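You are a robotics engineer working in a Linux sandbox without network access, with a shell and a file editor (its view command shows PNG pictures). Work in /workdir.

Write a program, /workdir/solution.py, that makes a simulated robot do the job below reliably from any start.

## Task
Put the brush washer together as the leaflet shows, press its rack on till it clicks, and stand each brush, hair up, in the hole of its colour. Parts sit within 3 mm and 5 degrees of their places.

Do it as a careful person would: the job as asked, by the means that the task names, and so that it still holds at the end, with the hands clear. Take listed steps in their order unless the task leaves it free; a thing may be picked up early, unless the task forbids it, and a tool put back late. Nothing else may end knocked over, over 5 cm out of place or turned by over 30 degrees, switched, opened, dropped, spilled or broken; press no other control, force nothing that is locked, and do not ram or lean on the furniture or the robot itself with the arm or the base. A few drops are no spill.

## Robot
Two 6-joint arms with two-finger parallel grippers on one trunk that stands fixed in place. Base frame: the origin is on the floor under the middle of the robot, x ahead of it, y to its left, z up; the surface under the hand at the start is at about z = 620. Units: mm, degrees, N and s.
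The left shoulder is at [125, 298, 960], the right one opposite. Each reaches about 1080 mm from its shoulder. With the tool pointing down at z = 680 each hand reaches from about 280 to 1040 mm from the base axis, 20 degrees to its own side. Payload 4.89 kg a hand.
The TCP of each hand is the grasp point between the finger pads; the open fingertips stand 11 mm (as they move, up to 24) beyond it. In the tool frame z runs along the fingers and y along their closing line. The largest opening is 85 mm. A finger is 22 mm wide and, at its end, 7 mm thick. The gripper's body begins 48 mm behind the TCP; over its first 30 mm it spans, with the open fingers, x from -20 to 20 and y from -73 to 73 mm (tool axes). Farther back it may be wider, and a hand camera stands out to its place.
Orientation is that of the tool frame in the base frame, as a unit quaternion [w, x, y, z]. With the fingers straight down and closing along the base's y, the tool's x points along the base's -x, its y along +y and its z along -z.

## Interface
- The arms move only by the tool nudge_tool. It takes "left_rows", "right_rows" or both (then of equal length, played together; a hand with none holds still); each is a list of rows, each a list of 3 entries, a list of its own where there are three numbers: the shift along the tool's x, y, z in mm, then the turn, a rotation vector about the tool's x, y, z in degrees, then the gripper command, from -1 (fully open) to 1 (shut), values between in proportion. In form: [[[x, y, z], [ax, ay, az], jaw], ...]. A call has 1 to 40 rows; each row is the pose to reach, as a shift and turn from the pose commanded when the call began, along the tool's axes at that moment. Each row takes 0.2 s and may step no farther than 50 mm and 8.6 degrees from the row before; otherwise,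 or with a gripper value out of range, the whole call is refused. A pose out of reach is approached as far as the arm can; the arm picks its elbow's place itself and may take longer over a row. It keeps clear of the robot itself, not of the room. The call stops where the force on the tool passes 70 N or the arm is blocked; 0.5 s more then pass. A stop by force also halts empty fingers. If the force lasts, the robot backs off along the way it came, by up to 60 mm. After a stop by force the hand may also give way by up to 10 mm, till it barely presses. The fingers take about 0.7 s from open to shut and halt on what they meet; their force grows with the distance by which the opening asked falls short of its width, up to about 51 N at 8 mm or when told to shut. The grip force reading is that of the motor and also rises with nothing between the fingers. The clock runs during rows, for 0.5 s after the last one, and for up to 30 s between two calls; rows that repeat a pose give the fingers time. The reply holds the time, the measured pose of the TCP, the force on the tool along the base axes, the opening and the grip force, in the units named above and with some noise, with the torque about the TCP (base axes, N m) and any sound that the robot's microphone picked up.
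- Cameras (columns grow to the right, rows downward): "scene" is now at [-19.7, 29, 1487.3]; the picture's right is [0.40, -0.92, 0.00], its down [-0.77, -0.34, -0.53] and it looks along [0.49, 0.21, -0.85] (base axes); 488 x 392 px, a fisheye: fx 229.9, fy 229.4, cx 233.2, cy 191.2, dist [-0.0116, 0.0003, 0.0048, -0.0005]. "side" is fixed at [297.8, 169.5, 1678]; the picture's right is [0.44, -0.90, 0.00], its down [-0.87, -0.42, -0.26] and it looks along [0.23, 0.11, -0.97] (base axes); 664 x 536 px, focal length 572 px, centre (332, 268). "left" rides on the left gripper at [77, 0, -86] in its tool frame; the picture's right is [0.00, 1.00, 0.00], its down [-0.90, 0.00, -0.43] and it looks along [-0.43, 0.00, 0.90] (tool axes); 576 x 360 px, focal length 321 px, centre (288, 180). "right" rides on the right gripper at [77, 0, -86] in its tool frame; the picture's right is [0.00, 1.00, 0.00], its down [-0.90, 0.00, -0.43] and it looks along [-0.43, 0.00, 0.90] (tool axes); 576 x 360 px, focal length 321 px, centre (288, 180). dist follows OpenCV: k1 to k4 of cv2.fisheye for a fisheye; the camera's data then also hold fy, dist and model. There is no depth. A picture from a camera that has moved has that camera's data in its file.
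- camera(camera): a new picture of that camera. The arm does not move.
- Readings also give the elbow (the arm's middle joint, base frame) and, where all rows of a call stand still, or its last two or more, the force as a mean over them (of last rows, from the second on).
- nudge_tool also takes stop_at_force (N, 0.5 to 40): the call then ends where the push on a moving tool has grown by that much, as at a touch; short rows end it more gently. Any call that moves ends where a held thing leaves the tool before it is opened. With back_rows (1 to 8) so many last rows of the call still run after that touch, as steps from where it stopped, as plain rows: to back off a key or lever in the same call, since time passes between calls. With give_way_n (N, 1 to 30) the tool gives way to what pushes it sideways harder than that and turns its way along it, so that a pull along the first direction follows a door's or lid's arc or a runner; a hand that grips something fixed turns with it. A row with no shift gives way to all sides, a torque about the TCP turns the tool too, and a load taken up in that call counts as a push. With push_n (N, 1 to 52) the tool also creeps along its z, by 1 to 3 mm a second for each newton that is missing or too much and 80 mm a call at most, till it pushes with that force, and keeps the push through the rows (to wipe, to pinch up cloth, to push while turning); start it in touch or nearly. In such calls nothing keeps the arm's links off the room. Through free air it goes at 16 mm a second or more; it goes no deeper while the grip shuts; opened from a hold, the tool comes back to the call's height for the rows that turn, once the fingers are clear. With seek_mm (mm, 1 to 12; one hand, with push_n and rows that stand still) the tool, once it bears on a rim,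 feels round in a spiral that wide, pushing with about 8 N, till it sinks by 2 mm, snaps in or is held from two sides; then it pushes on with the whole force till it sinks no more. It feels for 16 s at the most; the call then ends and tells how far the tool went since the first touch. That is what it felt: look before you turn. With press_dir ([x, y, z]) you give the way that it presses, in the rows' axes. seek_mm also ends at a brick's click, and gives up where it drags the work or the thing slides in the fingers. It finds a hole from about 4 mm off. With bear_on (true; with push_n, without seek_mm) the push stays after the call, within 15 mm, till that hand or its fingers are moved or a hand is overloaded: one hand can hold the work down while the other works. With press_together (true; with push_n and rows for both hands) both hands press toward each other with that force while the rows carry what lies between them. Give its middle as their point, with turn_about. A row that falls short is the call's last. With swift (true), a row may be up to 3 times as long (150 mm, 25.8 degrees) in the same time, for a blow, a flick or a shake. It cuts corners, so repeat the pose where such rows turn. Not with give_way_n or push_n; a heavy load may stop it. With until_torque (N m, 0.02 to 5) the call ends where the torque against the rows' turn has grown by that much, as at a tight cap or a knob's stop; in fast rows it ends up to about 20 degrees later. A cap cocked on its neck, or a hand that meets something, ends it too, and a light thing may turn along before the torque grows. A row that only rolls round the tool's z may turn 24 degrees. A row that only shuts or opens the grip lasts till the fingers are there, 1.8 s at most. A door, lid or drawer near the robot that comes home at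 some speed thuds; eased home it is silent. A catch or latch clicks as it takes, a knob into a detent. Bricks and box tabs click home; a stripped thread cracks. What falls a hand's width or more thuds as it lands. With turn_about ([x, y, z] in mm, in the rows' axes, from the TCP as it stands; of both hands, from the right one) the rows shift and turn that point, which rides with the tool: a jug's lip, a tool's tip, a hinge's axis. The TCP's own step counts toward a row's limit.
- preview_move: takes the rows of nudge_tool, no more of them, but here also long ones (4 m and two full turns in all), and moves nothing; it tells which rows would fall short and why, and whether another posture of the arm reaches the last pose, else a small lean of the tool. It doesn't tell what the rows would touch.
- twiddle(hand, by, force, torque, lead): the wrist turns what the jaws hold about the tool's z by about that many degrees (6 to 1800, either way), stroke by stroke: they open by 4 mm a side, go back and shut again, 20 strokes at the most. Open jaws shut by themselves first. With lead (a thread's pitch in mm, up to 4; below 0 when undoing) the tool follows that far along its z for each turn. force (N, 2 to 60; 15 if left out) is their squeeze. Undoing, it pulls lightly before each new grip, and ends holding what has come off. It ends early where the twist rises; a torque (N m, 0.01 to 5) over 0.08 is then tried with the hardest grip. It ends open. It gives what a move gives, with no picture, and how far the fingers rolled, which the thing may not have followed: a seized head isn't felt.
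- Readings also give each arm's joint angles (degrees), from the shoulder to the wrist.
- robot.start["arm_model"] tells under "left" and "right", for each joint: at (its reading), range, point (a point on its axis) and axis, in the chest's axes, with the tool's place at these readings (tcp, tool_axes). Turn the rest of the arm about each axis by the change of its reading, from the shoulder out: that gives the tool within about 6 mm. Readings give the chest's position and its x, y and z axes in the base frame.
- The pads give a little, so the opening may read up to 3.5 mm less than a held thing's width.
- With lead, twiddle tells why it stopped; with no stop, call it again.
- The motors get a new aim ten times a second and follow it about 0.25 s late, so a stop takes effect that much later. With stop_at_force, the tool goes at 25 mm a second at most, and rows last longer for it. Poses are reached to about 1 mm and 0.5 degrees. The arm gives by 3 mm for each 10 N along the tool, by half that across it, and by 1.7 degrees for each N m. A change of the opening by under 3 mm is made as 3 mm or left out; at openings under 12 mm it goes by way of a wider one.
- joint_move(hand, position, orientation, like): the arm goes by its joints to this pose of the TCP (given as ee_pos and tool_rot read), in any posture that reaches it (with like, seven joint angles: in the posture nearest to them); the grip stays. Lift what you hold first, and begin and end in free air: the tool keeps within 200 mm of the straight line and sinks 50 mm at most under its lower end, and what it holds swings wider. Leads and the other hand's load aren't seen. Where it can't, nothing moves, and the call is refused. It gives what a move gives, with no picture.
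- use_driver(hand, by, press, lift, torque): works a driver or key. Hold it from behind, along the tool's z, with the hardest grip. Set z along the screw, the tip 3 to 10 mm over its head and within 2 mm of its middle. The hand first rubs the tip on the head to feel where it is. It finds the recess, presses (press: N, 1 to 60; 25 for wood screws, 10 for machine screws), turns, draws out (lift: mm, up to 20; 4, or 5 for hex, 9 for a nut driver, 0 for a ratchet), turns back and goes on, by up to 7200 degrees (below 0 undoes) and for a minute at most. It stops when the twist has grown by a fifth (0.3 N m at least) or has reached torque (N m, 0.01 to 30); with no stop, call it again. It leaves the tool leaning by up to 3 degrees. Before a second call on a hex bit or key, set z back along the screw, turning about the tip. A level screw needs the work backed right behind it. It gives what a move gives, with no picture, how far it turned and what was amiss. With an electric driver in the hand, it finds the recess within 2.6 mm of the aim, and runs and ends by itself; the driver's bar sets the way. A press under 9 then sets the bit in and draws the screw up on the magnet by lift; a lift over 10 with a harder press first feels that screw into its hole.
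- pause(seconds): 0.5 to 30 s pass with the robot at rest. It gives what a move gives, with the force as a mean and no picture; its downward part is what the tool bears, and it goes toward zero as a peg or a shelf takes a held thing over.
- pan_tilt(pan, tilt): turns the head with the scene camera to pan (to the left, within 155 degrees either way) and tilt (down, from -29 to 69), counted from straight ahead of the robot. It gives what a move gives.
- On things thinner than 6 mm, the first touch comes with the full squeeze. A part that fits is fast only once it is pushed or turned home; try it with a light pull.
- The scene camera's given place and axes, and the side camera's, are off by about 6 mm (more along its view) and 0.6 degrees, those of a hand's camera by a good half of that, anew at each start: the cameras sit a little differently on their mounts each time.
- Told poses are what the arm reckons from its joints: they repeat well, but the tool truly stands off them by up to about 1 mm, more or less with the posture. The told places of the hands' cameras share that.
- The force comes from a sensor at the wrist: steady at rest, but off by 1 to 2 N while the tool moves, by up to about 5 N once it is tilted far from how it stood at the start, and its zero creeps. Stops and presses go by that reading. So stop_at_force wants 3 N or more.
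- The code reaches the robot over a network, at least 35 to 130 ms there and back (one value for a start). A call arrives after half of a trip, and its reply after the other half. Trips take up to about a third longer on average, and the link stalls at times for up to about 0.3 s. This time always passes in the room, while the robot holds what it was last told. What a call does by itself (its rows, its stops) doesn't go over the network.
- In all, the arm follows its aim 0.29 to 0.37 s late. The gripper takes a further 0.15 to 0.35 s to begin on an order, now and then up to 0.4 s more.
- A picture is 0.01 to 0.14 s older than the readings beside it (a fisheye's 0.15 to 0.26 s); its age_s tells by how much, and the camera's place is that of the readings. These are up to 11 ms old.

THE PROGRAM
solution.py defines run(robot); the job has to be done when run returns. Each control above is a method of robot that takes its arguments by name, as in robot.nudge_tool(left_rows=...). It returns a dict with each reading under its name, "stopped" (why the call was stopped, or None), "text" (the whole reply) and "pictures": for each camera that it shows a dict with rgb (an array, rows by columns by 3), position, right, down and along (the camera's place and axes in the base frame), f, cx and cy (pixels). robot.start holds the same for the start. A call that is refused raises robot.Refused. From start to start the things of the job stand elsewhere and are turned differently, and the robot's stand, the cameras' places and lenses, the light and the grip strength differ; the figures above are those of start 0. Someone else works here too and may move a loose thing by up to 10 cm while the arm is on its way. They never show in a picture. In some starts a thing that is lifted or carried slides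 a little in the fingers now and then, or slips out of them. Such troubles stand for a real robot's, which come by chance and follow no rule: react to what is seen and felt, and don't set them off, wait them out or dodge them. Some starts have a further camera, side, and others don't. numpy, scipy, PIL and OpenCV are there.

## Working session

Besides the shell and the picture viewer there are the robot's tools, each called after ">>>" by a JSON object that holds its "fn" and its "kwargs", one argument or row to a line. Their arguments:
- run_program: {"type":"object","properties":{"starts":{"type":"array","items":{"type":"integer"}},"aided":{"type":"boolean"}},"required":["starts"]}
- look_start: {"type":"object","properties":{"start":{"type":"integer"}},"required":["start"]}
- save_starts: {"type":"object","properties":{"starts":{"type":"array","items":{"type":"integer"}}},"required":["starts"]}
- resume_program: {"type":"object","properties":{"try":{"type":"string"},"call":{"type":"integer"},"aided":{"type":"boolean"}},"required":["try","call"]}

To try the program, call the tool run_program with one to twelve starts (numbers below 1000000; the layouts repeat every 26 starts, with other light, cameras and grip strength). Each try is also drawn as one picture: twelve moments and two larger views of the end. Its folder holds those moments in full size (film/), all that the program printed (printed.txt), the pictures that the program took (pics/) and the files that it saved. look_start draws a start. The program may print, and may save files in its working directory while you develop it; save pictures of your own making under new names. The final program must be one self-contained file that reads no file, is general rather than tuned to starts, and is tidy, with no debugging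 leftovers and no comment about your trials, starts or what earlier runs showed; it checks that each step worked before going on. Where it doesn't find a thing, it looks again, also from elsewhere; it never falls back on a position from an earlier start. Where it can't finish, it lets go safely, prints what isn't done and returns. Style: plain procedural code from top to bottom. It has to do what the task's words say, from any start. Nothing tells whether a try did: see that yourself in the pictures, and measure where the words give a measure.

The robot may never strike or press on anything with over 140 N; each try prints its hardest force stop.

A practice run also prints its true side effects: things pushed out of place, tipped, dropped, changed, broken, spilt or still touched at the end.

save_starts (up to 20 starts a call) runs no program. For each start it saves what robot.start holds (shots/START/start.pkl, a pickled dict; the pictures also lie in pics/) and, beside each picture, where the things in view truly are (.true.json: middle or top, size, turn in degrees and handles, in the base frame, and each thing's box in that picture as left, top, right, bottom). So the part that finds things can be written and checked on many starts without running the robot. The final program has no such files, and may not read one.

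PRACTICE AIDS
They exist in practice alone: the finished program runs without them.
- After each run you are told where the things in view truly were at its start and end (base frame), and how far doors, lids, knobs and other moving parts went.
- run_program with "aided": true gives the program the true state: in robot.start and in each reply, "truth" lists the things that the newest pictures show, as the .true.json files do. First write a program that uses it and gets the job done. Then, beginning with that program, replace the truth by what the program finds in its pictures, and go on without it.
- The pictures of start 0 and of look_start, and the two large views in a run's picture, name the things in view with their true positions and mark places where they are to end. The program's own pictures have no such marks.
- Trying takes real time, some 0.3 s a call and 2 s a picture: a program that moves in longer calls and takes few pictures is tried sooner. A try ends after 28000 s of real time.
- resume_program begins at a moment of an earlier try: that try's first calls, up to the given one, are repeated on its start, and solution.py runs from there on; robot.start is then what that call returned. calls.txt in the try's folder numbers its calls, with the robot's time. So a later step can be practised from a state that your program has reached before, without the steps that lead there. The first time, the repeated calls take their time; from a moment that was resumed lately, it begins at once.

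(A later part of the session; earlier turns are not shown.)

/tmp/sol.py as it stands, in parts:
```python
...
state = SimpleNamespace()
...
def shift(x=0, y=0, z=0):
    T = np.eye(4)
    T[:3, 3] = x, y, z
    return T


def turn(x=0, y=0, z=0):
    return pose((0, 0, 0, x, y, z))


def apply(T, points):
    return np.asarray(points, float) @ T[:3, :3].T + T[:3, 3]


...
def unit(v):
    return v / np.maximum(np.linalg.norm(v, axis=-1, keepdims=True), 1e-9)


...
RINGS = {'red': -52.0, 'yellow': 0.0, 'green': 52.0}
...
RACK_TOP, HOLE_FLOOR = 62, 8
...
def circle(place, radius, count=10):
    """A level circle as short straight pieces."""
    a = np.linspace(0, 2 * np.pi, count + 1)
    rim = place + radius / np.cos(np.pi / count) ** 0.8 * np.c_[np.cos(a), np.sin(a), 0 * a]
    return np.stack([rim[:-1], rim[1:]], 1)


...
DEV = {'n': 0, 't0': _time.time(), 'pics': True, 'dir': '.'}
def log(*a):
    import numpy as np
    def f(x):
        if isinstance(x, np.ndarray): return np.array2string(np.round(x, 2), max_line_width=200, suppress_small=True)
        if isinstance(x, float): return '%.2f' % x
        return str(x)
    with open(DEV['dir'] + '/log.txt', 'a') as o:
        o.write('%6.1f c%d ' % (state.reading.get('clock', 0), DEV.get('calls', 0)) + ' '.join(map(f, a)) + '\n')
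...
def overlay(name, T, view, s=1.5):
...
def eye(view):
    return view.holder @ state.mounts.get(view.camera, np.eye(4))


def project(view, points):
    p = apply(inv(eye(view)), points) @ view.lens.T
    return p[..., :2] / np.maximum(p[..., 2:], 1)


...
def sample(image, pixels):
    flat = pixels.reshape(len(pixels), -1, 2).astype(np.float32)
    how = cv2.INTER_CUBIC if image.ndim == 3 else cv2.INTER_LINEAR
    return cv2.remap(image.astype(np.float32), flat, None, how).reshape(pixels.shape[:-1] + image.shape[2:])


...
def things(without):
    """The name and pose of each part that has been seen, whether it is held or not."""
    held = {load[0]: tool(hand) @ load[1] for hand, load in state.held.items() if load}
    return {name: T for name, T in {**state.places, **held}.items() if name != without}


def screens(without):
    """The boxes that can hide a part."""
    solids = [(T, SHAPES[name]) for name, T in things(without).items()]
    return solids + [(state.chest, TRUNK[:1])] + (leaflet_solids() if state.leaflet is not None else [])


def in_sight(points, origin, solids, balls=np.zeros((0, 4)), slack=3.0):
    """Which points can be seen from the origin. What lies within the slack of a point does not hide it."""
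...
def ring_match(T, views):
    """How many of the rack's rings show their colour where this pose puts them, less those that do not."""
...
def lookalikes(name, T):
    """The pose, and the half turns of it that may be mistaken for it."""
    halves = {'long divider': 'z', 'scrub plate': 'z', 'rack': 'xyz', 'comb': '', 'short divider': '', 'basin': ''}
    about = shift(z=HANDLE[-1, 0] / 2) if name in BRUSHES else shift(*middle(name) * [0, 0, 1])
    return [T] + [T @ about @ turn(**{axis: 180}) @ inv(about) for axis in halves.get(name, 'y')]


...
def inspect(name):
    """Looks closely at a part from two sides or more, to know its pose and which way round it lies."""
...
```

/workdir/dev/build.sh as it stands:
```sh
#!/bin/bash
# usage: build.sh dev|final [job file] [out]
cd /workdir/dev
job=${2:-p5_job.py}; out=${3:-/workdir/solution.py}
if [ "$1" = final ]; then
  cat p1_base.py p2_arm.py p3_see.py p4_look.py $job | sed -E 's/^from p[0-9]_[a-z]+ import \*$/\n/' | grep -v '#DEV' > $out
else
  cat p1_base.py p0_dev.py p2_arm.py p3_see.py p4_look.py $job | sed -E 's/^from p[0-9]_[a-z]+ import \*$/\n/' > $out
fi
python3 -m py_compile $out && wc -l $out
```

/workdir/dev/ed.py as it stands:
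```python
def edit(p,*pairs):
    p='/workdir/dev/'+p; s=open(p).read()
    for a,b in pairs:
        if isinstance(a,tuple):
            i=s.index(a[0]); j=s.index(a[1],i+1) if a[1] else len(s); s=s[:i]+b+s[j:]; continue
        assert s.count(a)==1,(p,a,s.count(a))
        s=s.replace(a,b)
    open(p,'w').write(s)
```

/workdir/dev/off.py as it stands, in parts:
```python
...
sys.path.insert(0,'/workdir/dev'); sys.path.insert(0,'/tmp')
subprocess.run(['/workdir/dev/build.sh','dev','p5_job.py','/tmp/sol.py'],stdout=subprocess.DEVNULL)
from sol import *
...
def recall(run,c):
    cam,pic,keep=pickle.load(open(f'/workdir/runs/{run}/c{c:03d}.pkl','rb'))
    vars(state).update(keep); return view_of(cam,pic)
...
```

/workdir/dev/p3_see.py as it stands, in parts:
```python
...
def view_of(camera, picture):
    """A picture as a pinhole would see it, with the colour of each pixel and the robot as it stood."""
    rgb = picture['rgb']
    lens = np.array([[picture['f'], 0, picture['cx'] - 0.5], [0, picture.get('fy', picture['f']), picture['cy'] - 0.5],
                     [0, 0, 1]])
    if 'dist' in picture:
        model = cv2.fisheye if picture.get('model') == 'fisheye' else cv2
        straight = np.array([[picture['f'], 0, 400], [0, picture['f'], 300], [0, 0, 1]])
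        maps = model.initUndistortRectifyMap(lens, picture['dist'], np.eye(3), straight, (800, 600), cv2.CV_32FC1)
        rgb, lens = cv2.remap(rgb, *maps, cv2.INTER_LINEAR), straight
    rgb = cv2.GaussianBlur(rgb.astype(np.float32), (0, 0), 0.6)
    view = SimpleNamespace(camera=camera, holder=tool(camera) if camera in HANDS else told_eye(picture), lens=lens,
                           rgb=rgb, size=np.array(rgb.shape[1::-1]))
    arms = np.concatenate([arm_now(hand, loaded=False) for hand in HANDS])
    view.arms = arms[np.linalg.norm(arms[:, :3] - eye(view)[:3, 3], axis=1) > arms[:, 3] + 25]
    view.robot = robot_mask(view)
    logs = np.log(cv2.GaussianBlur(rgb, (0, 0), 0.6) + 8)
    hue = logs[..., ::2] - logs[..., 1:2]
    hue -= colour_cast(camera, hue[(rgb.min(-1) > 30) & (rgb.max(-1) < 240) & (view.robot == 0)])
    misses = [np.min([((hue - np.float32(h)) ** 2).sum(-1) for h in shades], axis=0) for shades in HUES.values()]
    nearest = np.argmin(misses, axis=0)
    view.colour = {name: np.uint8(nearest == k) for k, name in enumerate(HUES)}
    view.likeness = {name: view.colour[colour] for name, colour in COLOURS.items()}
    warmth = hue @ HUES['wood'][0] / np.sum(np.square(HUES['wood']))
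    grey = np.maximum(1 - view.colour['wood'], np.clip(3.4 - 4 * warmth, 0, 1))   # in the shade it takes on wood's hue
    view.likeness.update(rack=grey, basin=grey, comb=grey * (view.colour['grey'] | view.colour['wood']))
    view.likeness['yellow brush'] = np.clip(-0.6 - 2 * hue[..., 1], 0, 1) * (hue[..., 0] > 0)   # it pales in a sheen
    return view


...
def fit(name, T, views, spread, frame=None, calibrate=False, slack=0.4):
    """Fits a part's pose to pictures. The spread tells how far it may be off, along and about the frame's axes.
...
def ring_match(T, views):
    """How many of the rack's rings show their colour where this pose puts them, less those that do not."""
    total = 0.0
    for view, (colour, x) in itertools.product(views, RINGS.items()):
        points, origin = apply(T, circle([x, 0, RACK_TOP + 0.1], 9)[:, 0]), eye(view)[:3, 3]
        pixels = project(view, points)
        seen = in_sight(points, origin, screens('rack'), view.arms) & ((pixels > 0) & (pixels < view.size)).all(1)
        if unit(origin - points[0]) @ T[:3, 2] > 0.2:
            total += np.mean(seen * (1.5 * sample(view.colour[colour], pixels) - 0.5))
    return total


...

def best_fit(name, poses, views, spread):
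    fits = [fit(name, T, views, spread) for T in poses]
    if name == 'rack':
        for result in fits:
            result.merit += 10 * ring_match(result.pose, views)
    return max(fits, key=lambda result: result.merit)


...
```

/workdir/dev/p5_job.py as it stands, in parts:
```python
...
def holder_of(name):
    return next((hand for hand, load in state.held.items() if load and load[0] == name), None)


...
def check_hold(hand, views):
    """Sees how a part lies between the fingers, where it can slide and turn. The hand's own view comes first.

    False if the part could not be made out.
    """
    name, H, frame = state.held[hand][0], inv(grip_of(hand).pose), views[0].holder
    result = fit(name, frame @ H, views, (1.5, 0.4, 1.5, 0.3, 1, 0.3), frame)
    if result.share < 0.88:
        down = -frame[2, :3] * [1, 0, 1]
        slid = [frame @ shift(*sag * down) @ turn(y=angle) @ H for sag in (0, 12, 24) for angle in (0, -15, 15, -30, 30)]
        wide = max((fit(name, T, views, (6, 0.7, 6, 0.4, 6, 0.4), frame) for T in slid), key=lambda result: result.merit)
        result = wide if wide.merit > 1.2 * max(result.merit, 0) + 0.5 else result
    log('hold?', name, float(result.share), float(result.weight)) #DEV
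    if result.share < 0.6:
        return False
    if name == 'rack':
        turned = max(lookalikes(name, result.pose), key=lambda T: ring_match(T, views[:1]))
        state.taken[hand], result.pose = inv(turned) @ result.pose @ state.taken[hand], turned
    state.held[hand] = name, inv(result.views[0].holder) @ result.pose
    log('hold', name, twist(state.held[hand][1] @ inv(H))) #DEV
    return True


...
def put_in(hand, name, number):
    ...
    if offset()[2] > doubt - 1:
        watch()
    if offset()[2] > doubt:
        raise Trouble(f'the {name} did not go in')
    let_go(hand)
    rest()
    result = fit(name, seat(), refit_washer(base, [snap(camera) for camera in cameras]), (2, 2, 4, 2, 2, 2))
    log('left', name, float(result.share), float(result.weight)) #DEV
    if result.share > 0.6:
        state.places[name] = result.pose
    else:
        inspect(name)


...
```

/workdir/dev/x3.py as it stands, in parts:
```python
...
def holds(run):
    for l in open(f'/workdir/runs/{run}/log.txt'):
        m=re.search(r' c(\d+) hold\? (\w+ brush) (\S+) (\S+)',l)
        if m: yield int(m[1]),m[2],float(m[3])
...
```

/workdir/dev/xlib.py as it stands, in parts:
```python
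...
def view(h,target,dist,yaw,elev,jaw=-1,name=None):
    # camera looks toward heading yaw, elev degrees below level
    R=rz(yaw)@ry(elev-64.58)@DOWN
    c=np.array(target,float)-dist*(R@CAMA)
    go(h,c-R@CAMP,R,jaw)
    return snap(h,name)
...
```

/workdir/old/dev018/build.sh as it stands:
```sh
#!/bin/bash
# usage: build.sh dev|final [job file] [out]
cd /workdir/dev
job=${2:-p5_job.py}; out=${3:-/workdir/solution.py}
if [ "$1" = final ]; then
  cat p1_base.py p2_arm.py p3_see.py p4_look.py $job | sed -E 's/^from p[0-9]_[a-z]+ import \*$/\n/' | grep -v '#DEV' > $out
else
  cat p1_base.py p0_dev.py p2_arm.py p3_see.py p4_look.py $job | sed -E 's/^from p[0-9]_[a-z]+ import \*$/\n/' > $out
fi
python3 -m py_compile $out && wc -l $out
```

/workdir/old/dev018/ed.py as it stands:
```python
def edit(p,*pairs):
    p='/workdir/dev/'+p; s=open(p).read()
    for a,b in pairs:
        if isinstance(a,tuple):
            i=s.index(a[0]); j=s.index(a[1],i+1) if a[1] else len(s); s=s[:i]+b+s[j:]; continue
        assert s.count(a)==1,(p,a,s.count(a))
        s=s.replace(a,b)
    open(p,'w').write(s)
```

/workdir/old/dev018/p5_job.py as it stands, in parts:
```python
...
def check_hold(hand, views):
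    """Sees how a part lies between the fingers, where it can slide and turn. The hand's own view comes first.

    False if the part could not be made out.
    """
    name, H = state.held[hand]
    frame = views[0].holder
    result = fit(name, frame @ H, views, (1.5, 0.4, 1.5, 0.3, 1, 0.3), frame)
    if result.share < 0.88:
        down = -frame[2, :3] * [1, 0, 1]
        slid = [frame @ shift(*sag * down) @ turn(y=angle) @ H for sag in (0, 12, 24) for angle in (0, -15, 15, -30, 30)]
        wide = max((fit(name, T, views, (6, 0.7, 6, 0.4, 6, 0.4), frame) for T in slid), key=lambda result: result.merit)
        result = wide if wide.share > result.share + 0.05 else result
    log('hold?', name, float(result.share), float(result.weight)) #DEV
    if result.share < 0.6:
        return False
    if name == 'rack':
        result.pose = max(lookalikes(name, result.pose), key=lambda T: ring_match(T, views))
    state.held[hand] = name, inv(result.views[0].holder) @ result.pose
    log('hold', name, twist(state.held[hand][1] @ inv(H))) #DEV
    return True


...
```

```bash
cd /workdir; grep -v "  fit \|snap [lrs]\|look \|spot \[\]\|nudge" runs/022_start136/log.txt | sed -n '/===== rack/,/===== red/p' | cut -c1-170;  grep -v "  fit \|snap [lrs]\|look \|spot \[\]\|nudge" runs/025_start148/log.txt | sed -n '/===== rack/,/===== red/p' | cut -c1-170
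```

```text
 511.6 c197 ===== rack
 511.6 c197 seated? rack [285.02  77.93  11.99  73.8   68.42  65.57]
 523.9 c202 inspect rack 1 0.97 [ 161.93 -284.67   18.19   90.14   -2.65   -2.79]
 532.4 c205 inspect rack 2 0.92 [ 161.75 -284.61   18.2    90.07   -2.99   -2.72]
 532.4 c205 seated? rack [284.74  77.43  11.97  71.27  66.43  66.74]
 532.4 c205 pick rack right 17.16 [  -4.43    6.1    31.    -34.65  106.65 -106.65] 80
 578.4 c213 arrived [-0.38  0.09  0.03  0.19 -0.23 -0.45]
 583.7 c216 hold? rack 0.97 46.91
 583.7 c216 hold rack [-0.06  0.16 -0.44 -0.28  0.1   0.25]
 583.7 c216 goal rack 1 11.81 [ 115.5  -251.85   75.    -90.73   52.38   90.73]
 606.0 c220 hold? rack 0.97 46.88
 606.0 c220 hold rack [-0.02 -0.01 -0.05 -0.03  0.15 -0.01]
 611.8 c223 stood [-1.5   0.25  0.6   0.05 -0.05 -0.03]
 616.7 c226 seated? rack [ 251.47   30.57   70.13  110.56   29.63 -110.5 ]
 626.5 c230 inspect rack 1 0.99 [ 113.76 -252.19   76.32  -46.8   -80.95  -46.78]
 637.0 c233 inspect rack 2 0.98 [ 113.68 -252.19   76.34  -90.6    52.63   90.56]
 645.1 c236 inspect rack 3 0.98 [ 113.79 -252.09   76.18  -90.59   52.57   90.47]
 645.1 c236 seated? rack [ 252.11   29.37   69.81  110.82   29.45 -110.56]
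 645.1 c236 pick rack right 9.71 [  2.23   0.    63.64   0.   144.     0.  ] 52
 670.0 c244 arrived [-0.02  0.68  0.19 -0.31  0.07  0.07]
 674.7 c247 hold? rack 0.88 58.07
 674.7 c247 hold rack [ 0.07  0.3   0.    0.2  -0.13 -0.14]
 674.7 c247 goal rack 0 2.38 0
 674.7 c247 no way right [ 31.3   68.56  42.51  90.62 120.05 126.86]
 674.7 c247 TROUBLE the rack could not be brought over its place
 680.8 c249 hold? rack 0.85 57.30
 680.8 c249 hold rack [ 0.01 -0.   -0.    0.07  0.01 -0.  ]
 680.8 c249 goal rack 0 2.41 0
 705.4 c258 washer basin 0.89 143.04
 705.4 c258 hold? rack 0.88 90.82
 705.4 c258 hold rack [  38.08    0.23   52.38  145.91    0.17 -105.37]
 705.4 c258 offset [  -1.38    0.34  108.28 -179.95   -0.07   -0.01]
 707.8 c260 TROUBLE row 1 steps farther than a row can; nothing moved
 707.8 c261 hold? rack 1.00 31.98
 707.8 c261 hold rack [  38.09    0.18   52.52  145.9     0.19 -105.41]
 707.8 c261 goal rack 0 2.22 0
 720.9 c269 washer basin 0.87 149.89
 720.9 c269 hold? rack 0.89 91.31
 720.9 c269 hold rack [  37.92    0.22   52.64  145.88    0.2  -105.41]
 720.9 c269 offset [  2.03   3.94 108.03 179.82  -1.64  -0.08]
 723.3 c271 TROUBLE row 1 steps farther than a row can; nothing moved
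 737.8 c275 hold? rack 1.00 32.69
 737.8 c275 hold rack [ 36.03   0.3   57.63 149.57   0.26 -99.97]
 740.5 c277 TROUBLE row 1 steps farther than a row can; nothing moved
 740.5 c278 hold? rack 0.92 58.80
 740.5 c278 hold rack [-0.04  0.05 -0.19 -0.05 -0.1   0.03]
 740.5 c278 goal rack 0 1.85 0
 759.0 c286 washer basin 0.90 156.08
 759.0 c286 hold? rack 0.94 93.55
 759.0 c286 hold rack [ 0.21 -0.1  -0.24 -0.   -0.03  0.06]
 759.0 c286 offset [ 0.77  1.4  47.41 -0.02 -0.36 -0.19]
 764.0 c291 washer basin 0.89 118.65
 764.0 c291 hold? rack 0.92 85.25
 764.0 c291 hold rack [ 1.69  0.05  1.65 -0.12 -1.84 -0.01]
 764.0 c291 offset [ 1.83  0.45 10.81  0.   -1.59 -0.06]
 765.6 c292 offset [ 0.52  0.61 10.39  0.07 -0.16  0.04]
 769.7 c293 down [-0.07 -0.09  1.09  0.07 -0.16  0.04]
 771.6 c294 seated [-0.17 -0.24  1.09 -0.05 -0.08  0.18]
 777.4 c300 washer basin 0.91 147.87
 777.4 c300 left rack 0.96 89.70
 777.4 c300 seated? rack [-0.17 -0.31  1.66 -0.11 -0.03  0.04]
 799.1 c305 touch [-0.17  0.02 -0.57 -0.05  0.14  0.02]
 801.9 c306 pressed [-0.47  0.31 -0.07 -0.05  0.02  0.02]
 804.7 c307 pressed [-0.67  0.    0.63 -0.05 -0.09  0.02]
 806.8 c308 seated? rack [0. 0. 0. 0. 0. 0.]
 806.8 c308 ===== red brush
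 718.6 c258 ===== rack
 718.6 c258 seated? rack [301.39  67.01   9.    64.55  75.19  77.03]
 740.0 c263 inspect rack 1 0.95 [ 150.33 -300.19   17.78   89.84    7.09    7.08]
 749.5 c266 inspect rack 2 0.97 [ 150.33 -300.27   17.85   89.82    7.1     7.13]
 749.5 c266 seated? rack [300.38  66.49  11.39  64.86  75.89  76.  ]
 749.5 c266 pick rack right 16.80 [  -4.43    6.1    31.    -34.65  106.65 -106.65] 80
 793.2 c273 arrived [-0.66 -0.    8.3  -0.12 -0.22 -0.09]
 797.9 c276 hold? rack 0.94 45.18
 797.9 c276 hold rack [-0.15 -0.12 -0.35  0.26 -0.01 -0.01]
 797.9 c276 goal rack 1 11.15 [ 156.   -275.     75.   -127.28    0.    127.28]
 797.9 c276 way right 4 25
 821.2 c280 hold? rack 0.96 45.16
 821.2 c280 hold rack [ 0.02 -0.01 -0.03 -0.06  0.18 -0.03]
 827.6 c283 stood [-0.7   0.25  0.19  0.23  0.21 -0.03]
 832.4 c286 seated? rack [275.44  71.85  69.28  69.8   69.35 -69.31]
 845.3 c291 inspect rack 1 0.97 [ 155.68 -274.77   76.18 -126.93    0.64  127.14]
 855.8 c294 inspect rack 2 0.98 [ 155.81 -274.86   76.06 -127.14    0.4   127.21]
 861.2 c297 inspect rack 3 0.98 [ 156.   -274.86   76.03 -127.22    0.4   127.17]
 861.2 c297 seated? rack [275.    72.03  69.6   69.59  69.22 -69.34]
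 861.2 c297 pick rack left 9.50 [ -1.29   0.    68.49 171.19   0.    55.62] 52
 890.4 c306 arrived [ 0.07 -0.04  0.28  0.26 -0.25  0.1 ]
 895.1 c309 hold? rack 0.91 42.00
 895.1 c309 hold rack [-45.09   0.06  57.12 145.58  -0.91 105.85]
 895.1 c309 goal rack 1 10.88 [ 115.5  -148.15   75.     90.73   52.38  -90.73]
 895.1 c309 way left 4 70
 938.6 c311 TROUBLE the rack could not be brought to a free place
 941.1 c313 hold? rack 1.00 24.00
 941.1 c313 hold rack [18.88 -0.07 13.2   0.11 -0.2  -0.01]
 941.1 c313 goal rack 1 11.42 [ 115.5  -198.15   75.     90.73   52.38  -90.73]
 941.1 c313 way left 4 25
 970.8 c316 hold? rack 0.99 25.00
 970.8 c316 hold rack [ 0.   -0.19  0.31 -0.13  0.02  0.18]
 973.4 c318 stood [-29.64   0.19   0.26  -0.12   0.01  -0.13]
 978.0 c321 seated? rack [198.54  31.58  98.16  23.39  87.86 -23.42]
 993.3 c326 inspect rack 1 1.00 [  84.66 -253.3    76.24  -47.28   80.79   46.77]
1003.7 c329 inspect rack 2 1.00 [  84.84 -253.19   75.92  -47.19   80.79   47.  ]
1003.7 c329 seated? rack [ 253.35    0.86   69.36 -110.69   28.94  110.61]
1003.7 c329 pick rack left 10.51 [ 24.76   0.    63.8  166.3    0.    68.88] 52
1020.3 c336 arrived [ 0.29 -0.71  0.37  0.02  0.05 -0.02]
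1025.2 c339 hold? rack 1.00 24.00
1025.2 c339 hold rack [-0.19 -0.16  0.23  0.05 -0.18 -0.07]
1025.2 c339 goal rack 0 2.14 0
1025.2 c339 way left 3 25
1047.5 c347 washer basin 0.96 155.71
1047.5 c347 hold? rack 0.97 66.12
1047.5 c347 hold rack [-0.28  0.04  0.26 -0.14  0.55 -0.05]
1047.5 c347 offset [-0.26  1.27 45.83 -0.44 -0.33 -0.31]
1052.2 c352 washer basin 0.99 128.42
1052.2 c352 hold? rack 1.00 45.41
1052.2 c352 hold rack [-0.06  0.   -0.03  0.    0.3  -0.04]
1052.2 c352 offset [ 0.95 -0.   12.69  0.07 -0.38  0.11]
1054.1 c353 offset [-0.77  0.29 10.03 -0.11  0.16  0.12]
1057.0 c354 down [-0.29  0.31  4.55 -0.14 -0.02  0.2 ]
1059.6 c355 seated [-0.31  0.52  1.43  0.04  0.16  0.18]
1065.5 c361 washer basin 0.97 145.03
1065.5 c361 left rack 1.00 82.64
1065.5 c361 seated? rack [-0.23  1.04  1.91  0.64  0.13  0.16]
1090.1 c366 touch [-0.14 -0.43  1.    0.26 -0.17  0.17]
1092.9 c367 pressed [-0.43 -0.53  1.31  0.26  0.06  0.17]
1095.6 c368 pressed [ 0.08 -0.53  2.    0.26  0.17  0.17]
1097.7 c369 seated? rack [-0.  0.  0.  0. -0. -0.]
1097.7 c369 ===== red brush
```

```bash
cd /workdir/dev; (timeout 560 python3 t_plan.py 0 1 2 3 4 5 6 7 9 10 11 12 13 > /tmp/pa.txt 2>&1 &) ; sleep 3; timeout 550 python3 t_plan.py 15 16 18 20 21 22 23 24 25 17 19 8 14 > /tmp/pb.txt 2>&1; sleep 5; cat /tmp/pa.txt /tmp/pb.txt | cut -c1-260
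```

```text
0 homes 00 lim107 1s | lon l 1.2(0/0 w4) | sho l 1.2(0/0 w4) | scr l 1.7(0/0 w28) | com l 3.3(0/0 w8) | rac r+ 17.3(35/54 w62) 35s | red r 6.1(44/45 w10) | yel l 6.1(44/45 w10) | gre r 6.1(44/45 w10)
1 homes 40 lim0 4s | lon r 1.5(0/0 w4) | sho r 1.2(0/0 w4) | scr r 5.6(36/36 w28) | com r 3.1(0/0 w8) | rac r+ 15.7(35/54 w62) 25s | red r 6.1(44/45 w10) | yel r 6.1(44/45 w10) | gre r 6.1(44/45 w10)
2 homes 40 lim0 4s | lon r 1.4(8/8 w4) | sho r 1.2(0/0 w4) | scr r 1.7(0/0 w28) | com r 3.4(0/0 w8) | rac r+ 16.8(35/54 w62) 18s | red r 6.1(44/45 w10) | yel r 6.1(44/45 w10) | gre r 6.1(44/45 w10)
3 homes 30 lim0 3s | lon r 1.2(0/0 w4) | sho r 1.2(0/0 w4) | scr r 3.1(18/18 w28) | com r 3.1(0/0 w8) | rac r+ 17.5(35/54 w62) 11s | red r 6.1(44/45 w10) | yel r 6.1(44/45 w10) | gre r 6.1(44/45 w10)
4 homes 30 lim0 4s | lon r 1.5(0/0 w4) | sho r 1.2(0/0 w4) | scr r 10.6(45/45 w28) | com r 3.1(0/0 w8) | rac r+ 15.6(35/54 w62) 27s | red r 6.1(44/45 w10) | yel r 6.1(44/45 w10) | gre r 6.1(44/45 w10)
5 homes 30 lim0 3s | lon r 1.3(0/0 w4) | sho r 1.2(0/0 w4) | scr r 1.7(0/0 w28) | com r 3.3(0/0 w8) | rac r+ 16.9(35/54 w62) 21s | red r 6.1(44/45 w10) | yel r 6.1(44/45 w10) | gre r 6.1(44/45 w10)
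6 homes 30 lim0 4s | lon r 1.5(0/0 w4) | sho r 1.2(0/0 w4) | scr r 5.4(18/18 w6) | com r 3.2(0/0 w8) | rac r+ 16.7(35/54 w62) 13s | red r 6.1(44/45 w10) | yel r 6.1(44/45 w10) | gre r 6.1(44/45 w10)
7 homes 10 lim107 1s | lon l 1.2(0/0 w4) | sho l 1.2(0/0 w4) | scr l 1.6(0/0 w28) | com l 3.1(0/0 w8) | rac r+ 18.2(36/53 w62) 22s | red r 8.0(35/54 w10) | yel r 7.1(35/54 w10) | gre r 6.2(44/45 w10)
9 homes 40 lim0 3s | lon r 1.3(0/0 w4) | sho r 1.2(0/0 w4) | scr r 1.6(0/0 w28) | com r 3.1(0/0 w8) | rac r+ 16.4(35/54 w62) 19s | red r 6.1(44/45 w10) | yel r 6.1(44/45 w10) | gre r 6.1(44/45 w10)
10 homes 00 lim107 1s | lon l 1.2(0/0 w4) | sho l 1.3(0/0 w4) | scr l 1.6(0/0 w28) | com l 3.4(0/0 w8) | rac r+ 15.3(35/54 w62) 43s | red r 6.1(44/45 w10) | yel l 6.1(44/45 w10) | gre r 6.1(44/45 w10)
11 homes 30 lim0 2s | lon r 1.3(0/0 w4) | sho r 1.2(0/0 w4) | scr r 2.9(18/18 w28) | com r 3.1(0/0 w8) | rac r+ 16.5(35/54 w62) 25s | red r 6.1(44/45 w10) | yel r 6.1(44/45 w10) | gre r 6.1(44/45 w10)
12 homes 30 lim0 4s | lon r 1.4(8/8 w4) | sho r 1.2(0/0 w4) | scr r 3.0(18/18 w28) | com r 3.1(0/0 w8) | rac r+ 16.0(35/54 w62) 18s | red r 6.1(44/45 w10) | yel r 6.1(44/45 w10) | gre r 6.1(44/45 w10)
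13 homes 10 lim107 1s | lon l 1.2(0/0 w4) | sho l 1.2(0/0 w4) | scr l 1.6(0/0 w28) | com l 3.3(0/0 w8) | rac r+ 16.8(35/54 w62) 26s | red r 8.0(35/54 w10) | yel r 7.1(35/54 w10) | gre r 6.2(44/45 w10)
15 homes 00 lim107 1s | lon l 1.2(0/0 w4) | sho l 1.2(0/0 w4) | scr l 1.7(0/0 w28) | com l 3.2(0/0 w8) | rac l+ 23.3(44/45 w62) 39s | red r 6.1(44/45 w10) | yel l 6.1(44/45 w10) | gre r 6.1(44/45 w10)
16 homes 20 lim107 1s | lon l 1.7(8/8 w4) | sho l 2.1(8/8 w4) | scr l 2.7(0/0 w28) | com l 4.4(0/0 w8) | rac l+ 16.4(35/54 w62) 20s | red l 10.2(44/45 w10) | yel l 6.8(53/36 w10) | gre l 6.3(44/45 w10)
18 homes 00 lim107 1s | lon l 1.2(0/0 w4) | sho l 1.2(0/0 w4) | scr l 1.6(0/0 w28) | com l 3.3(0/0 w8) | rac l+ 17.4(35/54 w62) 30s | red r 6.1(44/45 w10) | yel l 6.1(44/45 w10) | gre r 6.1(44/45 w10)
20 homes 30 lim0 4s | lon r 1.5(0/0 w4) | sho r 1.2(0/0 w4) | scr r 4.2(36/36 w28) | com r 5.8(27/27 w8) | rac r+ 20.4(36/53 w62) 16s | red r 6.1(44/45 w10) | yel r 6.1(44/45 w10) | gre r 6.1(44/45 w10)
21 homes 30 lim0 4s | lon r 1.5(0/0 w4) | sho r 1.2(0/0 w4) | scr r 5.9(26/26 w6) | com r 3.6(0/0 w8) | rac r+ 16.4(44/45 w62) 19s | red r 6.1(44/45 w10) | yel r 6.1(44/45 w10) | gre r 6.1(44/45 w10)
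22 homes 00 lim107 1s | lon l 1.2(0/0 w4) | sho l 1.2(0/0 w4) | scr l 1.8(0/0 w28) | com l 3.0(0/0 w8) | rac r+ 19.4(36/53 w62) 19s | red r 6.1(44/45 w10) | yel l 6.1(44/45 w10) | gre r 6.1(44/45 w10)
23 homes 10 lim107 1s | lon l 1.2(0/0 w4) | sho l 1.2(0/0 w4) | scr l 1.6(0/0 w28) | com l 3.1(0/0 w8) | rac r+ 15.1(35/54 w62) 33s | red r 8.0(35/54 w10) | yel r 7.1(35/54 w10) | gre r 6.2(44/45 w10)
24 homes 30 lim0 4s | lon r 1.4(8/8 w4) | sho r 1.2(0/0 w4) | scr r 5.1(18/18 w6) | com r 3.3(0/0 w8) | rac r+ 15.4(35/54 w62) 19s | red r 6.1(44/45 w10) | yel r 6.1(44/45 w10) | gre r 6.1(44/45 w10)
25 homes 30 lim0 4s | lon r 1.3(0/0 w4) | sho r 1.2(0/0 w4) | scr r 3.0(18/18 w28) | com r+ 22.2(45/44 w30) 9s | rac r+ 16.5(35/54 w62) 15s | red r 6.1(44/45 w10) | yel r 6.1(44/45 w10) | gre r 6.1(44/45 w10)
17 homes 20 lim107 1s | lon l 1.7(8/8 w4) | sho l 2.1(8/8 w4) | scr l 2.7(0/0 w28) | comb NONE 15s | rac l+ 17.9(35/54 w62) 22s | red l 10.2(44/45 w10) | yel l 6.8(53/36 w10) | gre l 6.3(44/45 w10)
19 homes 20 lim107 1s | lon l 1.7(8/8 w4) | sho l 2.1(8/8 w4) | scr l 4.9(8/8 w6) | comb NONE 15s | rac l+ 16.3(35/54 w62) 24s | red l 10.2(44/45 w10) | yel l 6.8(53/36 w10) | gre l 6.3(44/45 w10)
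8 homes 30 lim0 4s | lon r 3.2(26/26 w4) | sho r 1.7(9/9 w4) | scrub plate NONE | com r 3.6(0/0 w8) | rac r+ 20.6(36/53 w62) 8s | red r 6.1(44/45 w10) | yel r 6.1(44/45 w10) | gre r 6.1(44/45 w10)
14 homes 30 lim0 4s | lon r 3.2(26/26 w4) | sho r 1.7(9/9 w4) | scrub plate NONE | com r 4.1(0/0 w8) | rac r++ 25.1(0/0 w62) 15s | red r 6.1(44/45 w10) | yel r 6.1(44/45 w10) | gre r 6.1(44/45 w10)
```

```bash
cd /workdir/dev; cat > a_.py <<'E'
from off import *
ims=[]
for run,c in (('022_start136',247),('022_start136',257),('022_start136',258),('025_start148',294),('025_start148',297),('025_start148',309)):
    v=recall(run,c); T=things(None)['rack']
    print(run,c,v.camera,[round(float(ring_match(U,[v])),2) for U in lookalikes('rack',T)])
    ims.append(overlay('rack',T,v,s=1.1))
cv2.imwrite('/tmp/v.png',np.concatenate([np.concatenate(ims[:3],1),np.concatenate(ims[3:],1)],0))
E
timeout 120 python3 a_.py
```

```text
022_start136 247 right [0.5, 0.0, 0.0, -1.0]
022_start136 257 right [0.62, 0.0, 0.0, -0.88]
022_start136 258 left [-0.36, 0.0, 0.0, -1.0]
025_start148 294 right [0.6, 0.0, 0.0, -0.67]
025_start148 297 right [0.0, 0.0, 0.0, 0.0]
025_start148 309 left [-1.0, 0.0, 0.0, -1.0]
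```

View /tmp/v.png

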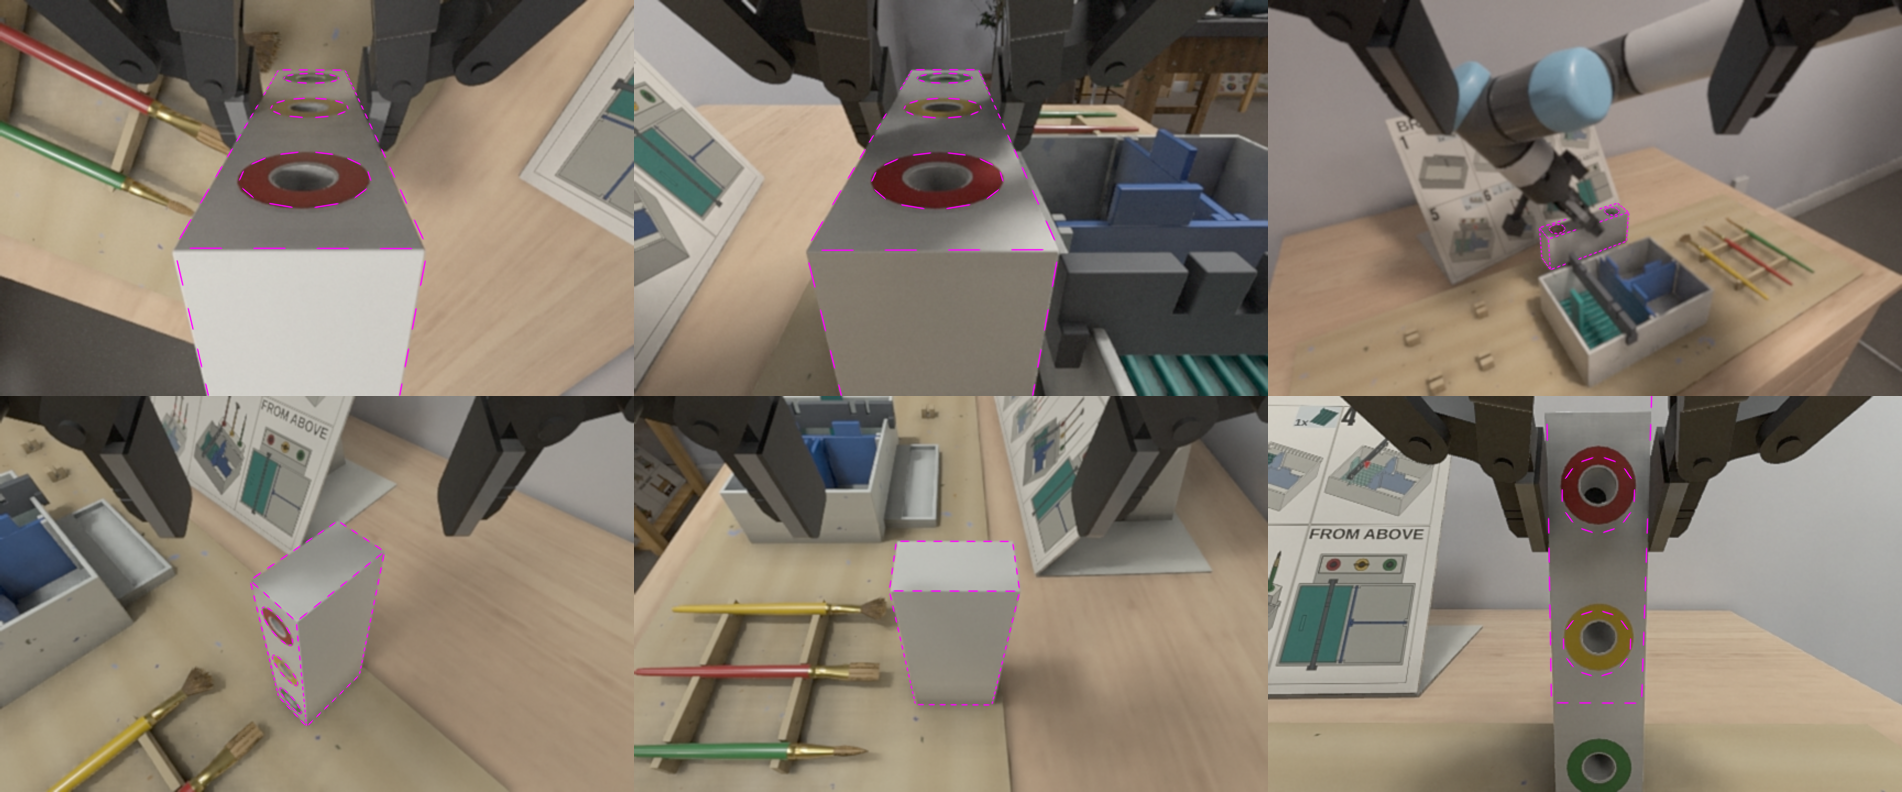

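```bash
cd /workdir/dev; cat > a_.py <<'E'
from off import *
def rings(run,c):
    v=recall(run,c); 
    if 'rack' not in things(None): return
    T=things(None)['rack']; o=[]
    logs=np.log(v.rgb+8); hue=logs[...,::2]-logs[...,1:2]
    for colour,x in RINGS.items():
        points, origin = apply(T, circle([x, 0, RACK_TOP + 0.1], 9)[:, 0]), eye(v)[:3, 3]
        px=project(v,points); seen = in_sight(points, origin, screens('rack'), v.arms)& ((px > 0) & (px < v.size)).all(1)
        o.append('%s seen %.1f col %.1f cos %.2f hue %s'%(colour[0],seen.mean(),sample(v.colour[colour],px).mean(),unit(origin - points[0]) @ T[:3, 2],np.median(sample(hue,px),0)))
    print(run,c,v.camera,' | '.join(o))
for run,c in (('022_start136',247),('022_start136',257),('022_start136',258),('022_start136',236),('022_start136',233),('025_start148',294),('025_start148',339),('025_start148',346),('025_start148',347),('025_start148',360),('025_start148',361)):
    rings(run,c)
E
timeout 120 python3 a_.py
```

```text
022_start136 247 right r seen 1.0 col 1.0 cos 0.37 hue [ 0.77 -0.19] | y seen 1.0 col 0.0 cos 0.22 hue [ 0.19 -0.51] | g seen 1.0 col 0.1 cos 0.16 hue [-0.01 -0.31]
022_start136 257 right r seen 1.0 col 1.0 cos 0.38 hue [ 1.08 -0.06] | y seen 1.0 col 0.1 cos 0.23 hue [ 0.18 -0.6 ] | g seen 1.0 col 0.6 cos 0.16 hue [-0.23 -0.25]
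022_start136 258 left r seen 1.0 col 0.2 cos 0.58 hue [ 0.35 -0.1 ] | y seen 0.0 col 0.0 cos 0.56 hue [ 0.08 -0.07] | g seen 1.0 col 0.2 cos 0.54 hue [-0.02 -0.17]
022_start136 236 right r seen 1.0 col 0.0 cos -0.16 hue [ 0.04 -0.06] | y seen 1.0 col 0.0 cos -0.13 hue [ 0.06 -0.09] | g seen 1.0 col 0.0 cos -0.11 hue [ 0.06 -0.1 ]
022_start136 233 right r seen 1.0 col 0.0 cos 0.27 hue [-0.07 -0.38] | y seen 1.0 col 0.5 cos 0.33 hue [ 0.25 -0.79] | g seen 1.0 col 0.0 cos 0.41 hue [ 0.76 -0.2 ]
025_start148 294 right r seen 1.0 col 0.8 cos 0.27 hue [ 0.67 -0.22] | y seen 1.0 col 0.2 cos 0.22 hue [ 0.18 -0.58] | g seen 1.0 col 0.3 cos 0.18 hue [-0.05 -0.27]
025_start148 339 left r seen 0.0 col 0.0 cos 0.89 hue [0. 0.] | y seen 0.5 col 0.5 cos 1.00 hue [ 0.12 -0.4 ] | g seen 1.0 col 1.0 cos 0.94 hue [-0.44 -0.55]
025_start148 346 left r seen 0.0 col 0.0 cos 0.89 hue [0. 0.] | y seen 0.5 col 0.5 cos 1.00 hue [ 0.09 -0.49] | g seen 1.0 col 1.0 cos 0.94 hue [-0.61 -0.5 ]
025_start148 347 right r seen 0.4 col 0.4 cos 0.47 hue [ 0.06 -0.06] | y seen 0.0 col 0.0 cos 0.50 hue [ 0.01 -0.04] | g seen 1.0 col 1.0 cos 0.50 hue [-0.63 -0.55]
025_start148 360 left r seen 0.1 col 0.1 cos 0.98 hue [0. 0.] | y seen 1.0 col 1.0 cos 0.99 hue [ 0.2  -1.08] | g seen 1.0 col 1.0 cos 0.90 hue [-0.62 -0.51]
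025_start148 361 right r seen 0.8 col 1.0 cos 0.59 hue [ 0.75 -0.08] | y seen 0.5 col 0.5 cos 0.62 hue [ 0.17 -0.66] | g seen 1.0 col 1.0 cos 0.63 hue [-0.69 -0.58]
```

```bash
cd /workdir/dev; cat > e1.py <<'E'
from ed import edit
edit('p3_see.py',
('''    misses = [np.min(''','''    view.hue = hue
    misses = [np.min('''),
('''            total += np.mean(seen * (1.5 * sample(view.colour[colour], pixels) - 0.5))
''','''            red, blue = sample(view.hue, pixels).T
            signs = {'red': [red + blue / 2 - 0.1], 'yellow': [red, -blue - 0.3], 'green': [-red - 0.03, -blue - 0.1]}
            total += np.mean(seen * (np.clip(np.min(signs[colour], axis=0) / 0.1, 0, 1.3) - 0.3))
'''),
('''def best_fit(name, poses, views, spread):
    fits = [fit(name, T, views, spread) for T in poses]
''','''def best_fit(name, poses, views, spread, frame=None):
    fits = [fit(name, T, views, spread, frame) for T in poses]
'''))
edit('p5_job.py',
('''    result = fit(name, frame @ H, views, (1.5, 0.4, 1.5, 0.3, 1, 0.3), frame)
    if result.share < 0.88:
''','''    result = best_fit(name, [frame @ H], views, (1.5, 0.4, 1.5, 0.3, 1, 0.3), frame)
    if result.share < 0.88 or name == 'rack' and ring_match(result.pose, views) < 0.5:
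'''),
('''        slid = [frame @ shift(*sag * down) @ turn(y=angle) @ H for sag in (0, 12, 24) for angle in (0, -15, 15, -30, 30)]
        wide = max((fit(name, T, views, (6, 0.7, 6, 0.4, 6, 0.4), frame) for T in slid), key=lambda result: result.merit)
''','''        slid = [frame @ shift(*sag * down) @ turn(y=angle) @ H for sag in range(0, 49, 12) for angle in range(-30, 31, 15)]
        wide = best_fit(name, slid, views, (6, 0.5, 6, 0.3, 6, 0.3), frame)
'''),
('''key=lambda T: ring_match(T, views[:1]))''','''key=lambda T: ring_match(T, views))'''),
('''    if result.share > 0.6:
        state.places[name] = result.pose
    else:
        inspect(name)
''','''    if result.share > 0.6 and (name != 'rack' or ring_match(result.pose, result.views) > 1):
        state.places[name] = result.pose
    else:
        inspect(name)
'''))
E
python3 e1.py; cat > a_.py <<'E'
from off import *
import re
DEV['pics']=False
for run in ('022_start136','025_start148','025_start175','025_start164','022_start141','021_start124'):
    L=open(f'/workdir/runs/{run}/log.txt').read()
    L=L[L.index('===== rack'):L.index('===== red')]
    for c in map(int,re.findall(r'c(\d+) snap',L)):
        v=recall(run,c)
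        if 'rack' not in things(None): continue
        T=things(None)['rack']
        r=fit('rack',T,[v],(2,2,2,1,1,1))
        print(run,c,v.camera[0],'held' if holder_of('rack') else '    ','%.2f'%r.share,np.array([ring_match(U,[v]) for U in lookalikes('rack',r.pose)]))
E
timeout 400 python3 a_.py
```

```text
022_start136 202 r      0.97 [2.77 0.   0.   0.4 ]
022_start136 205 r      0.88 [0. 0. 0. 0.]
022_start136 210 r      1.00 [0. 0. 0. 0.]
022_start136 216 r held 0.97 [0. 0. 0. 0.]
022_start136 220 r held 0.97 [0. 0. 0. 0.]
022_start136 230 r      0.99 [0. 0. 0. 0.]
022_start136 233 r      0.97 [0.32 0.   0.   2.05]
022_start136 236 r      0.98 [0. 0. 0. 0.]
022_start136 241 r      1.00 [2.63 0.   0.   0.4 ]
022_start136 247 r held 0.88 [1.96 0.   0.   0.66]
022_start136 249 r held 0.85 [1.99 0.   0.   0.69]
022_start136 255 l held 0.84 [ 0.73  0.    0.   -0.6 ]
022_start136 257 r held 0.92 [1.98 0.   0.   0.68]
022_start136 258 l held 0.83 [ 0.74  0.    0.   -0.6 ]
022_start136 261 r held 1.00 [0.   1.68 0.38 0.  ]
022_start136 266 l held 0.87 [ 0.84  0.    0.   -0.6 ]
022_start136 268 r held 0.89 [1.98 0.   0.   0.68]
022_start136 269 l held 0.91 [ 0.81  0.    0.   -0.6 ]
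022_start136 275 r held 0.66 [ 0.   -0.05 -0.44  0.  ]
022_start136 278 r held 0.92 [2.75 0.   0.   0.4 ]
022_start136 283 l held 0.90 [ 0.77  0.    0.   -0.6 ]
022_start136 285 r held 0.94 [2.83 0.   0.   0.4 ]
022_start136 286 l held 0.89 [ 0.81  0.    0.   -0.6 ]
022_start136 290 r held 0.91 [2.94 0.   0.   0.4 ]
022_start136 291 l held 0.93 [ 1.02  0.    0.   -0.6 ]
022_start136 299 r      1.00 [3.  0.  0.  0.4]
022_start136 300 l      0.87 [ 0.79  0.    0.   -0.61]
025_start148 263 r      0.95 [2.86 0.   0.   0.4 ]
025_start148 266 r      1.00 [0. 0. 0. 0.]
025_start148 270 r      1.00 [0. 0. 0. 0.]
025_start148 276 r held 0.94 [0. 0. 0. 0.]
025_start148 280 r held 0.96 [0. 0. 0. 0.]
025_start148 291 r      0.97 [0. 0. 0. 0.]
025_start148 294 r      0.99 [1.51 0.   0.   0.21]
025_start148 297 r      1.00 [0. 0. 0. 0.]
025_start148 303 l      0.94 [3.  0.  0.  0.4]
025_start148 309 l held 0.91 [-0.6  0.   0.  -0.6]
025_start148 313 l held 0.80 [ 0.  -0.6 -0.6  0. ]
025_start148 316 l held 0.99 [ 0.   -0.73 -0.75  0.  ]
025_start148 326 l      0.48 [0. 0. 0. 0.]
025_start148 329 l      1.00 [2.65 0.   0.   0.4 ]
025_start148 333 l      1.00 [2.1  0.   0.   0.67]
025_start148 339 l held 1.00 [1.5 0.  0.  0.2]
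025_start148 344 r held 0.95 [ 1.4   0.    0.   -0.42]
025_start148 346 l held 1.00 [1.5 0.  0.  0.2]
025_start148 347 r held 0.96 [ 1.4   0.    0.   -0.42]
025_start148 351 l held 1.00 [1.5 0.  0.  0.2]
025_start148 352 r held 1.00 [ 1.   0.   0.  -0.3]
025_start148 360 l      1.00 [2.1  0.   0.   0.67]
025_start148 361 r      1.00 [ 2.2   0.    0.   -0.01]
025_start175 252 l      0.26 [0. 0. 0. 0.]
025_start175 255 l      1.00 [0. 0. 0. 0.]
025_start175 260 l      1.00 [0. 0. 0. 0.]
025_start175 266 l held 0.96 [0. 0. 0. 0.]
025_start175 274 l      0.74 [-0.9  0.   0.  -0.9]
025_start175 278 l      1.00 [ 0.  -0.9 -0.9  0. ]
025_start175 283 l      0.99 [ 0.  -0.9 -0.9  0. ]
025_start175 288 l      0.99 [0. 0. 0. 0.]
025_start175 294 l held 1.00 [0. 0. 0. 0.]
025_start175 298 l held 1.00 [0. 0. 0. 0.]
025_start175 308 l      0.97 [2.7 0.  0.  0.4]
025_start175 311 l      0.99 [0. 0. 0. 0.]
025_start175 315 l      1.00 [3.  0.  0.  0.4]
025_start175 321 l held 0.97 [2.  0.  0.  0.7]
025_start175 327 r held 0.99 [ 1.3  0.   0.  -0. ]
025_start175 329 l held 1.00 [2.  0.  0.  0.7]
025_start175 330 r held 0.98 [ 1.3  0.   0.  -0. ]
025_start175 334 l held 0.98 [2.  0.  0.  0.7]
025_start175 335 r held 1.00 [ 1.3  0.   0.  -0. ]
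025_start175 343 l      1.00 [3.  0.  0.  0.4]
025_start175 344 r      1.00 [2.67 0.   0.   0.43]
025_start164 352 r      0.80 [-0.9  0.   0.  -0.9]
025_start164 356 r      0.91 [2.73 0.   0.   0.39]
025_start164 359 r      0.97 [0. 0. 0. 0.]
025_start164 364 r      1.00 [0. 0. 0. 0.]
025_start164 370 r held 0.96 [0. 0. 0. 0.]
025_start164 374 r held 0.92 [0. 0. 0. 0.]
025_start164 384 r      0.96 [0. 0. 0. 0.]
025_start164 387 r      0.90 [0.21 0.   0.   2.37]
025_start164 392 r      1.00 [0. 0. 0. 0.]
025_start164 395 r      0.96 [ 0.  -0.9 -0.9  0. ]
025_start164 398 r      1.00 [0. 0. 0. 0.]
025_start164 401 r      0.96 [ 0.   -0.03 -0.03  0.  ]
025_start164 407 r      0.93 [3.  0.  0.  0.4]
025_start164 413 r held 0.97 [2.  0.  0.  0.7]
025_start164 418 l held 0.98 [1.6 0.  0.  0.3]
025_start164 420 r held 1.00 [2.  0.  0.  0.7]
025_start164 421 l held 0.99 [1.6 0.  0.  0.3]
025_start164 425 r held 0.97 [2.  0.  0.  0.7]
025_start164 426 l held 0.97 [1.8 0.  0.  0.5]
025_start164 434 r      0.97 [3.  0.  0.  0.4]
025_start164 435 l      0.97 [2.17 0.   0.   0.64]
022_start141 209 r      1.00 [3.  0.  0.  0.4]
022_start141 212 r      1.00 [0. 0. 0. 0.]
022_start141 216 r      1.00 [0. 0. 0. 0.]
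022_start141 222 r held 1.00 [0. 0. 0. 0.]
022_start141 226 r held 1.00 [0. 0. 0. 0.]
022_start141 236 r      0.98 [0. 0. 0. 0.]
022_start141 239 r      0.98 [0.29 0.   0.   2.28]
022_start141 243 r      0.96 [3.  0.  0.  0.4]
022_start141 249 r held 1.00 [2.  0.  0.  0.7]
022_start141 254 l held 0.75 [-0.33  0.    0.   -0.6 ]
022_start141 256 r held 0.72 [2.  0.  0.  0.7]
022_start141 257 l held 0.74 [-0.07  0.    0.   -0.6 ]
022_start141 261 r held 1.00 [2.  0.  0.  0.7]
022_start141 262 l held 0.98 [ 1.03  0.    0.   -0.6 ]
022_start141 270 r      1.00 [3.  0.  0.  0.4]
022_start141 271 l      0.92 [ 1.23  0.    0.   -0.62]
021_start124 207 r      0.98 [2.87 0.   0.   0.4 ]
021_start124 210 r      1.00 [0. 0. 0. 0.]
021_start124 214 r      1.00 [0. 0. 0. 0.]
021_start124 220 r held 1.00 [0. 0. 0. 0.]
021_start124 224 r held 1.00 [0. 0. 0. 0.]
021_start124 234 r      0.97 [0. 0. 0. 0.]
021_start124 237 r      0.98 [2.84 0.   0.   0.34]
021_start124 241 r      1.00 [3.  0.  0.  0.4]
021_start124 247 r held 0.98 [2.  0.  0.  0.7]
021_start124 252 l held 0.87 [1.34 0.   0.   0.04]
021_start124 254 r held 1.00 [2.  0.  0.  0.7]
021_start124 255 l held 0.85 [ 1.27  0.    0.   -0.01]
021_start124 259 r held 1.00 [2.  0.  0.  0.7]
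021_start124 260 l held 0.94 [ 1.26  0.    0.   -0.  ]
021_start124 266 r held 1.00 [2.  0.  0.  0.7]
021_start124 267 l held 0.88 [1.37 0.   0.   0.11]
021_start124 269 r held 1.00 [2.  0.  0.  0.7]
021_start124 274 l held 0.90 [ 1.11  0.    0.   -0.08]
021_start124 276 r held 1.00 [2.  0.  0.  0.7]
021_start124 277 l held 0.89 [ 1.2   0.    0.   -0.01]
021_start124 281 r held 1.00 [2.  0.  0.  0.7]
021_start124 282 l held 0.88 [ 1.19  0.    0.   -0.04]
021_start124 288 r held 1.00 [2.  0.  0.  0.7]
021_start124 289 l held 0.86 [1.25 0.   0.   0.  ]
021_start124 294 r      1.00 [3.  0.  0.  0.4]
021_start124 295 l      0.91 [ 1.07  0.    0.   -0.3 ]
```

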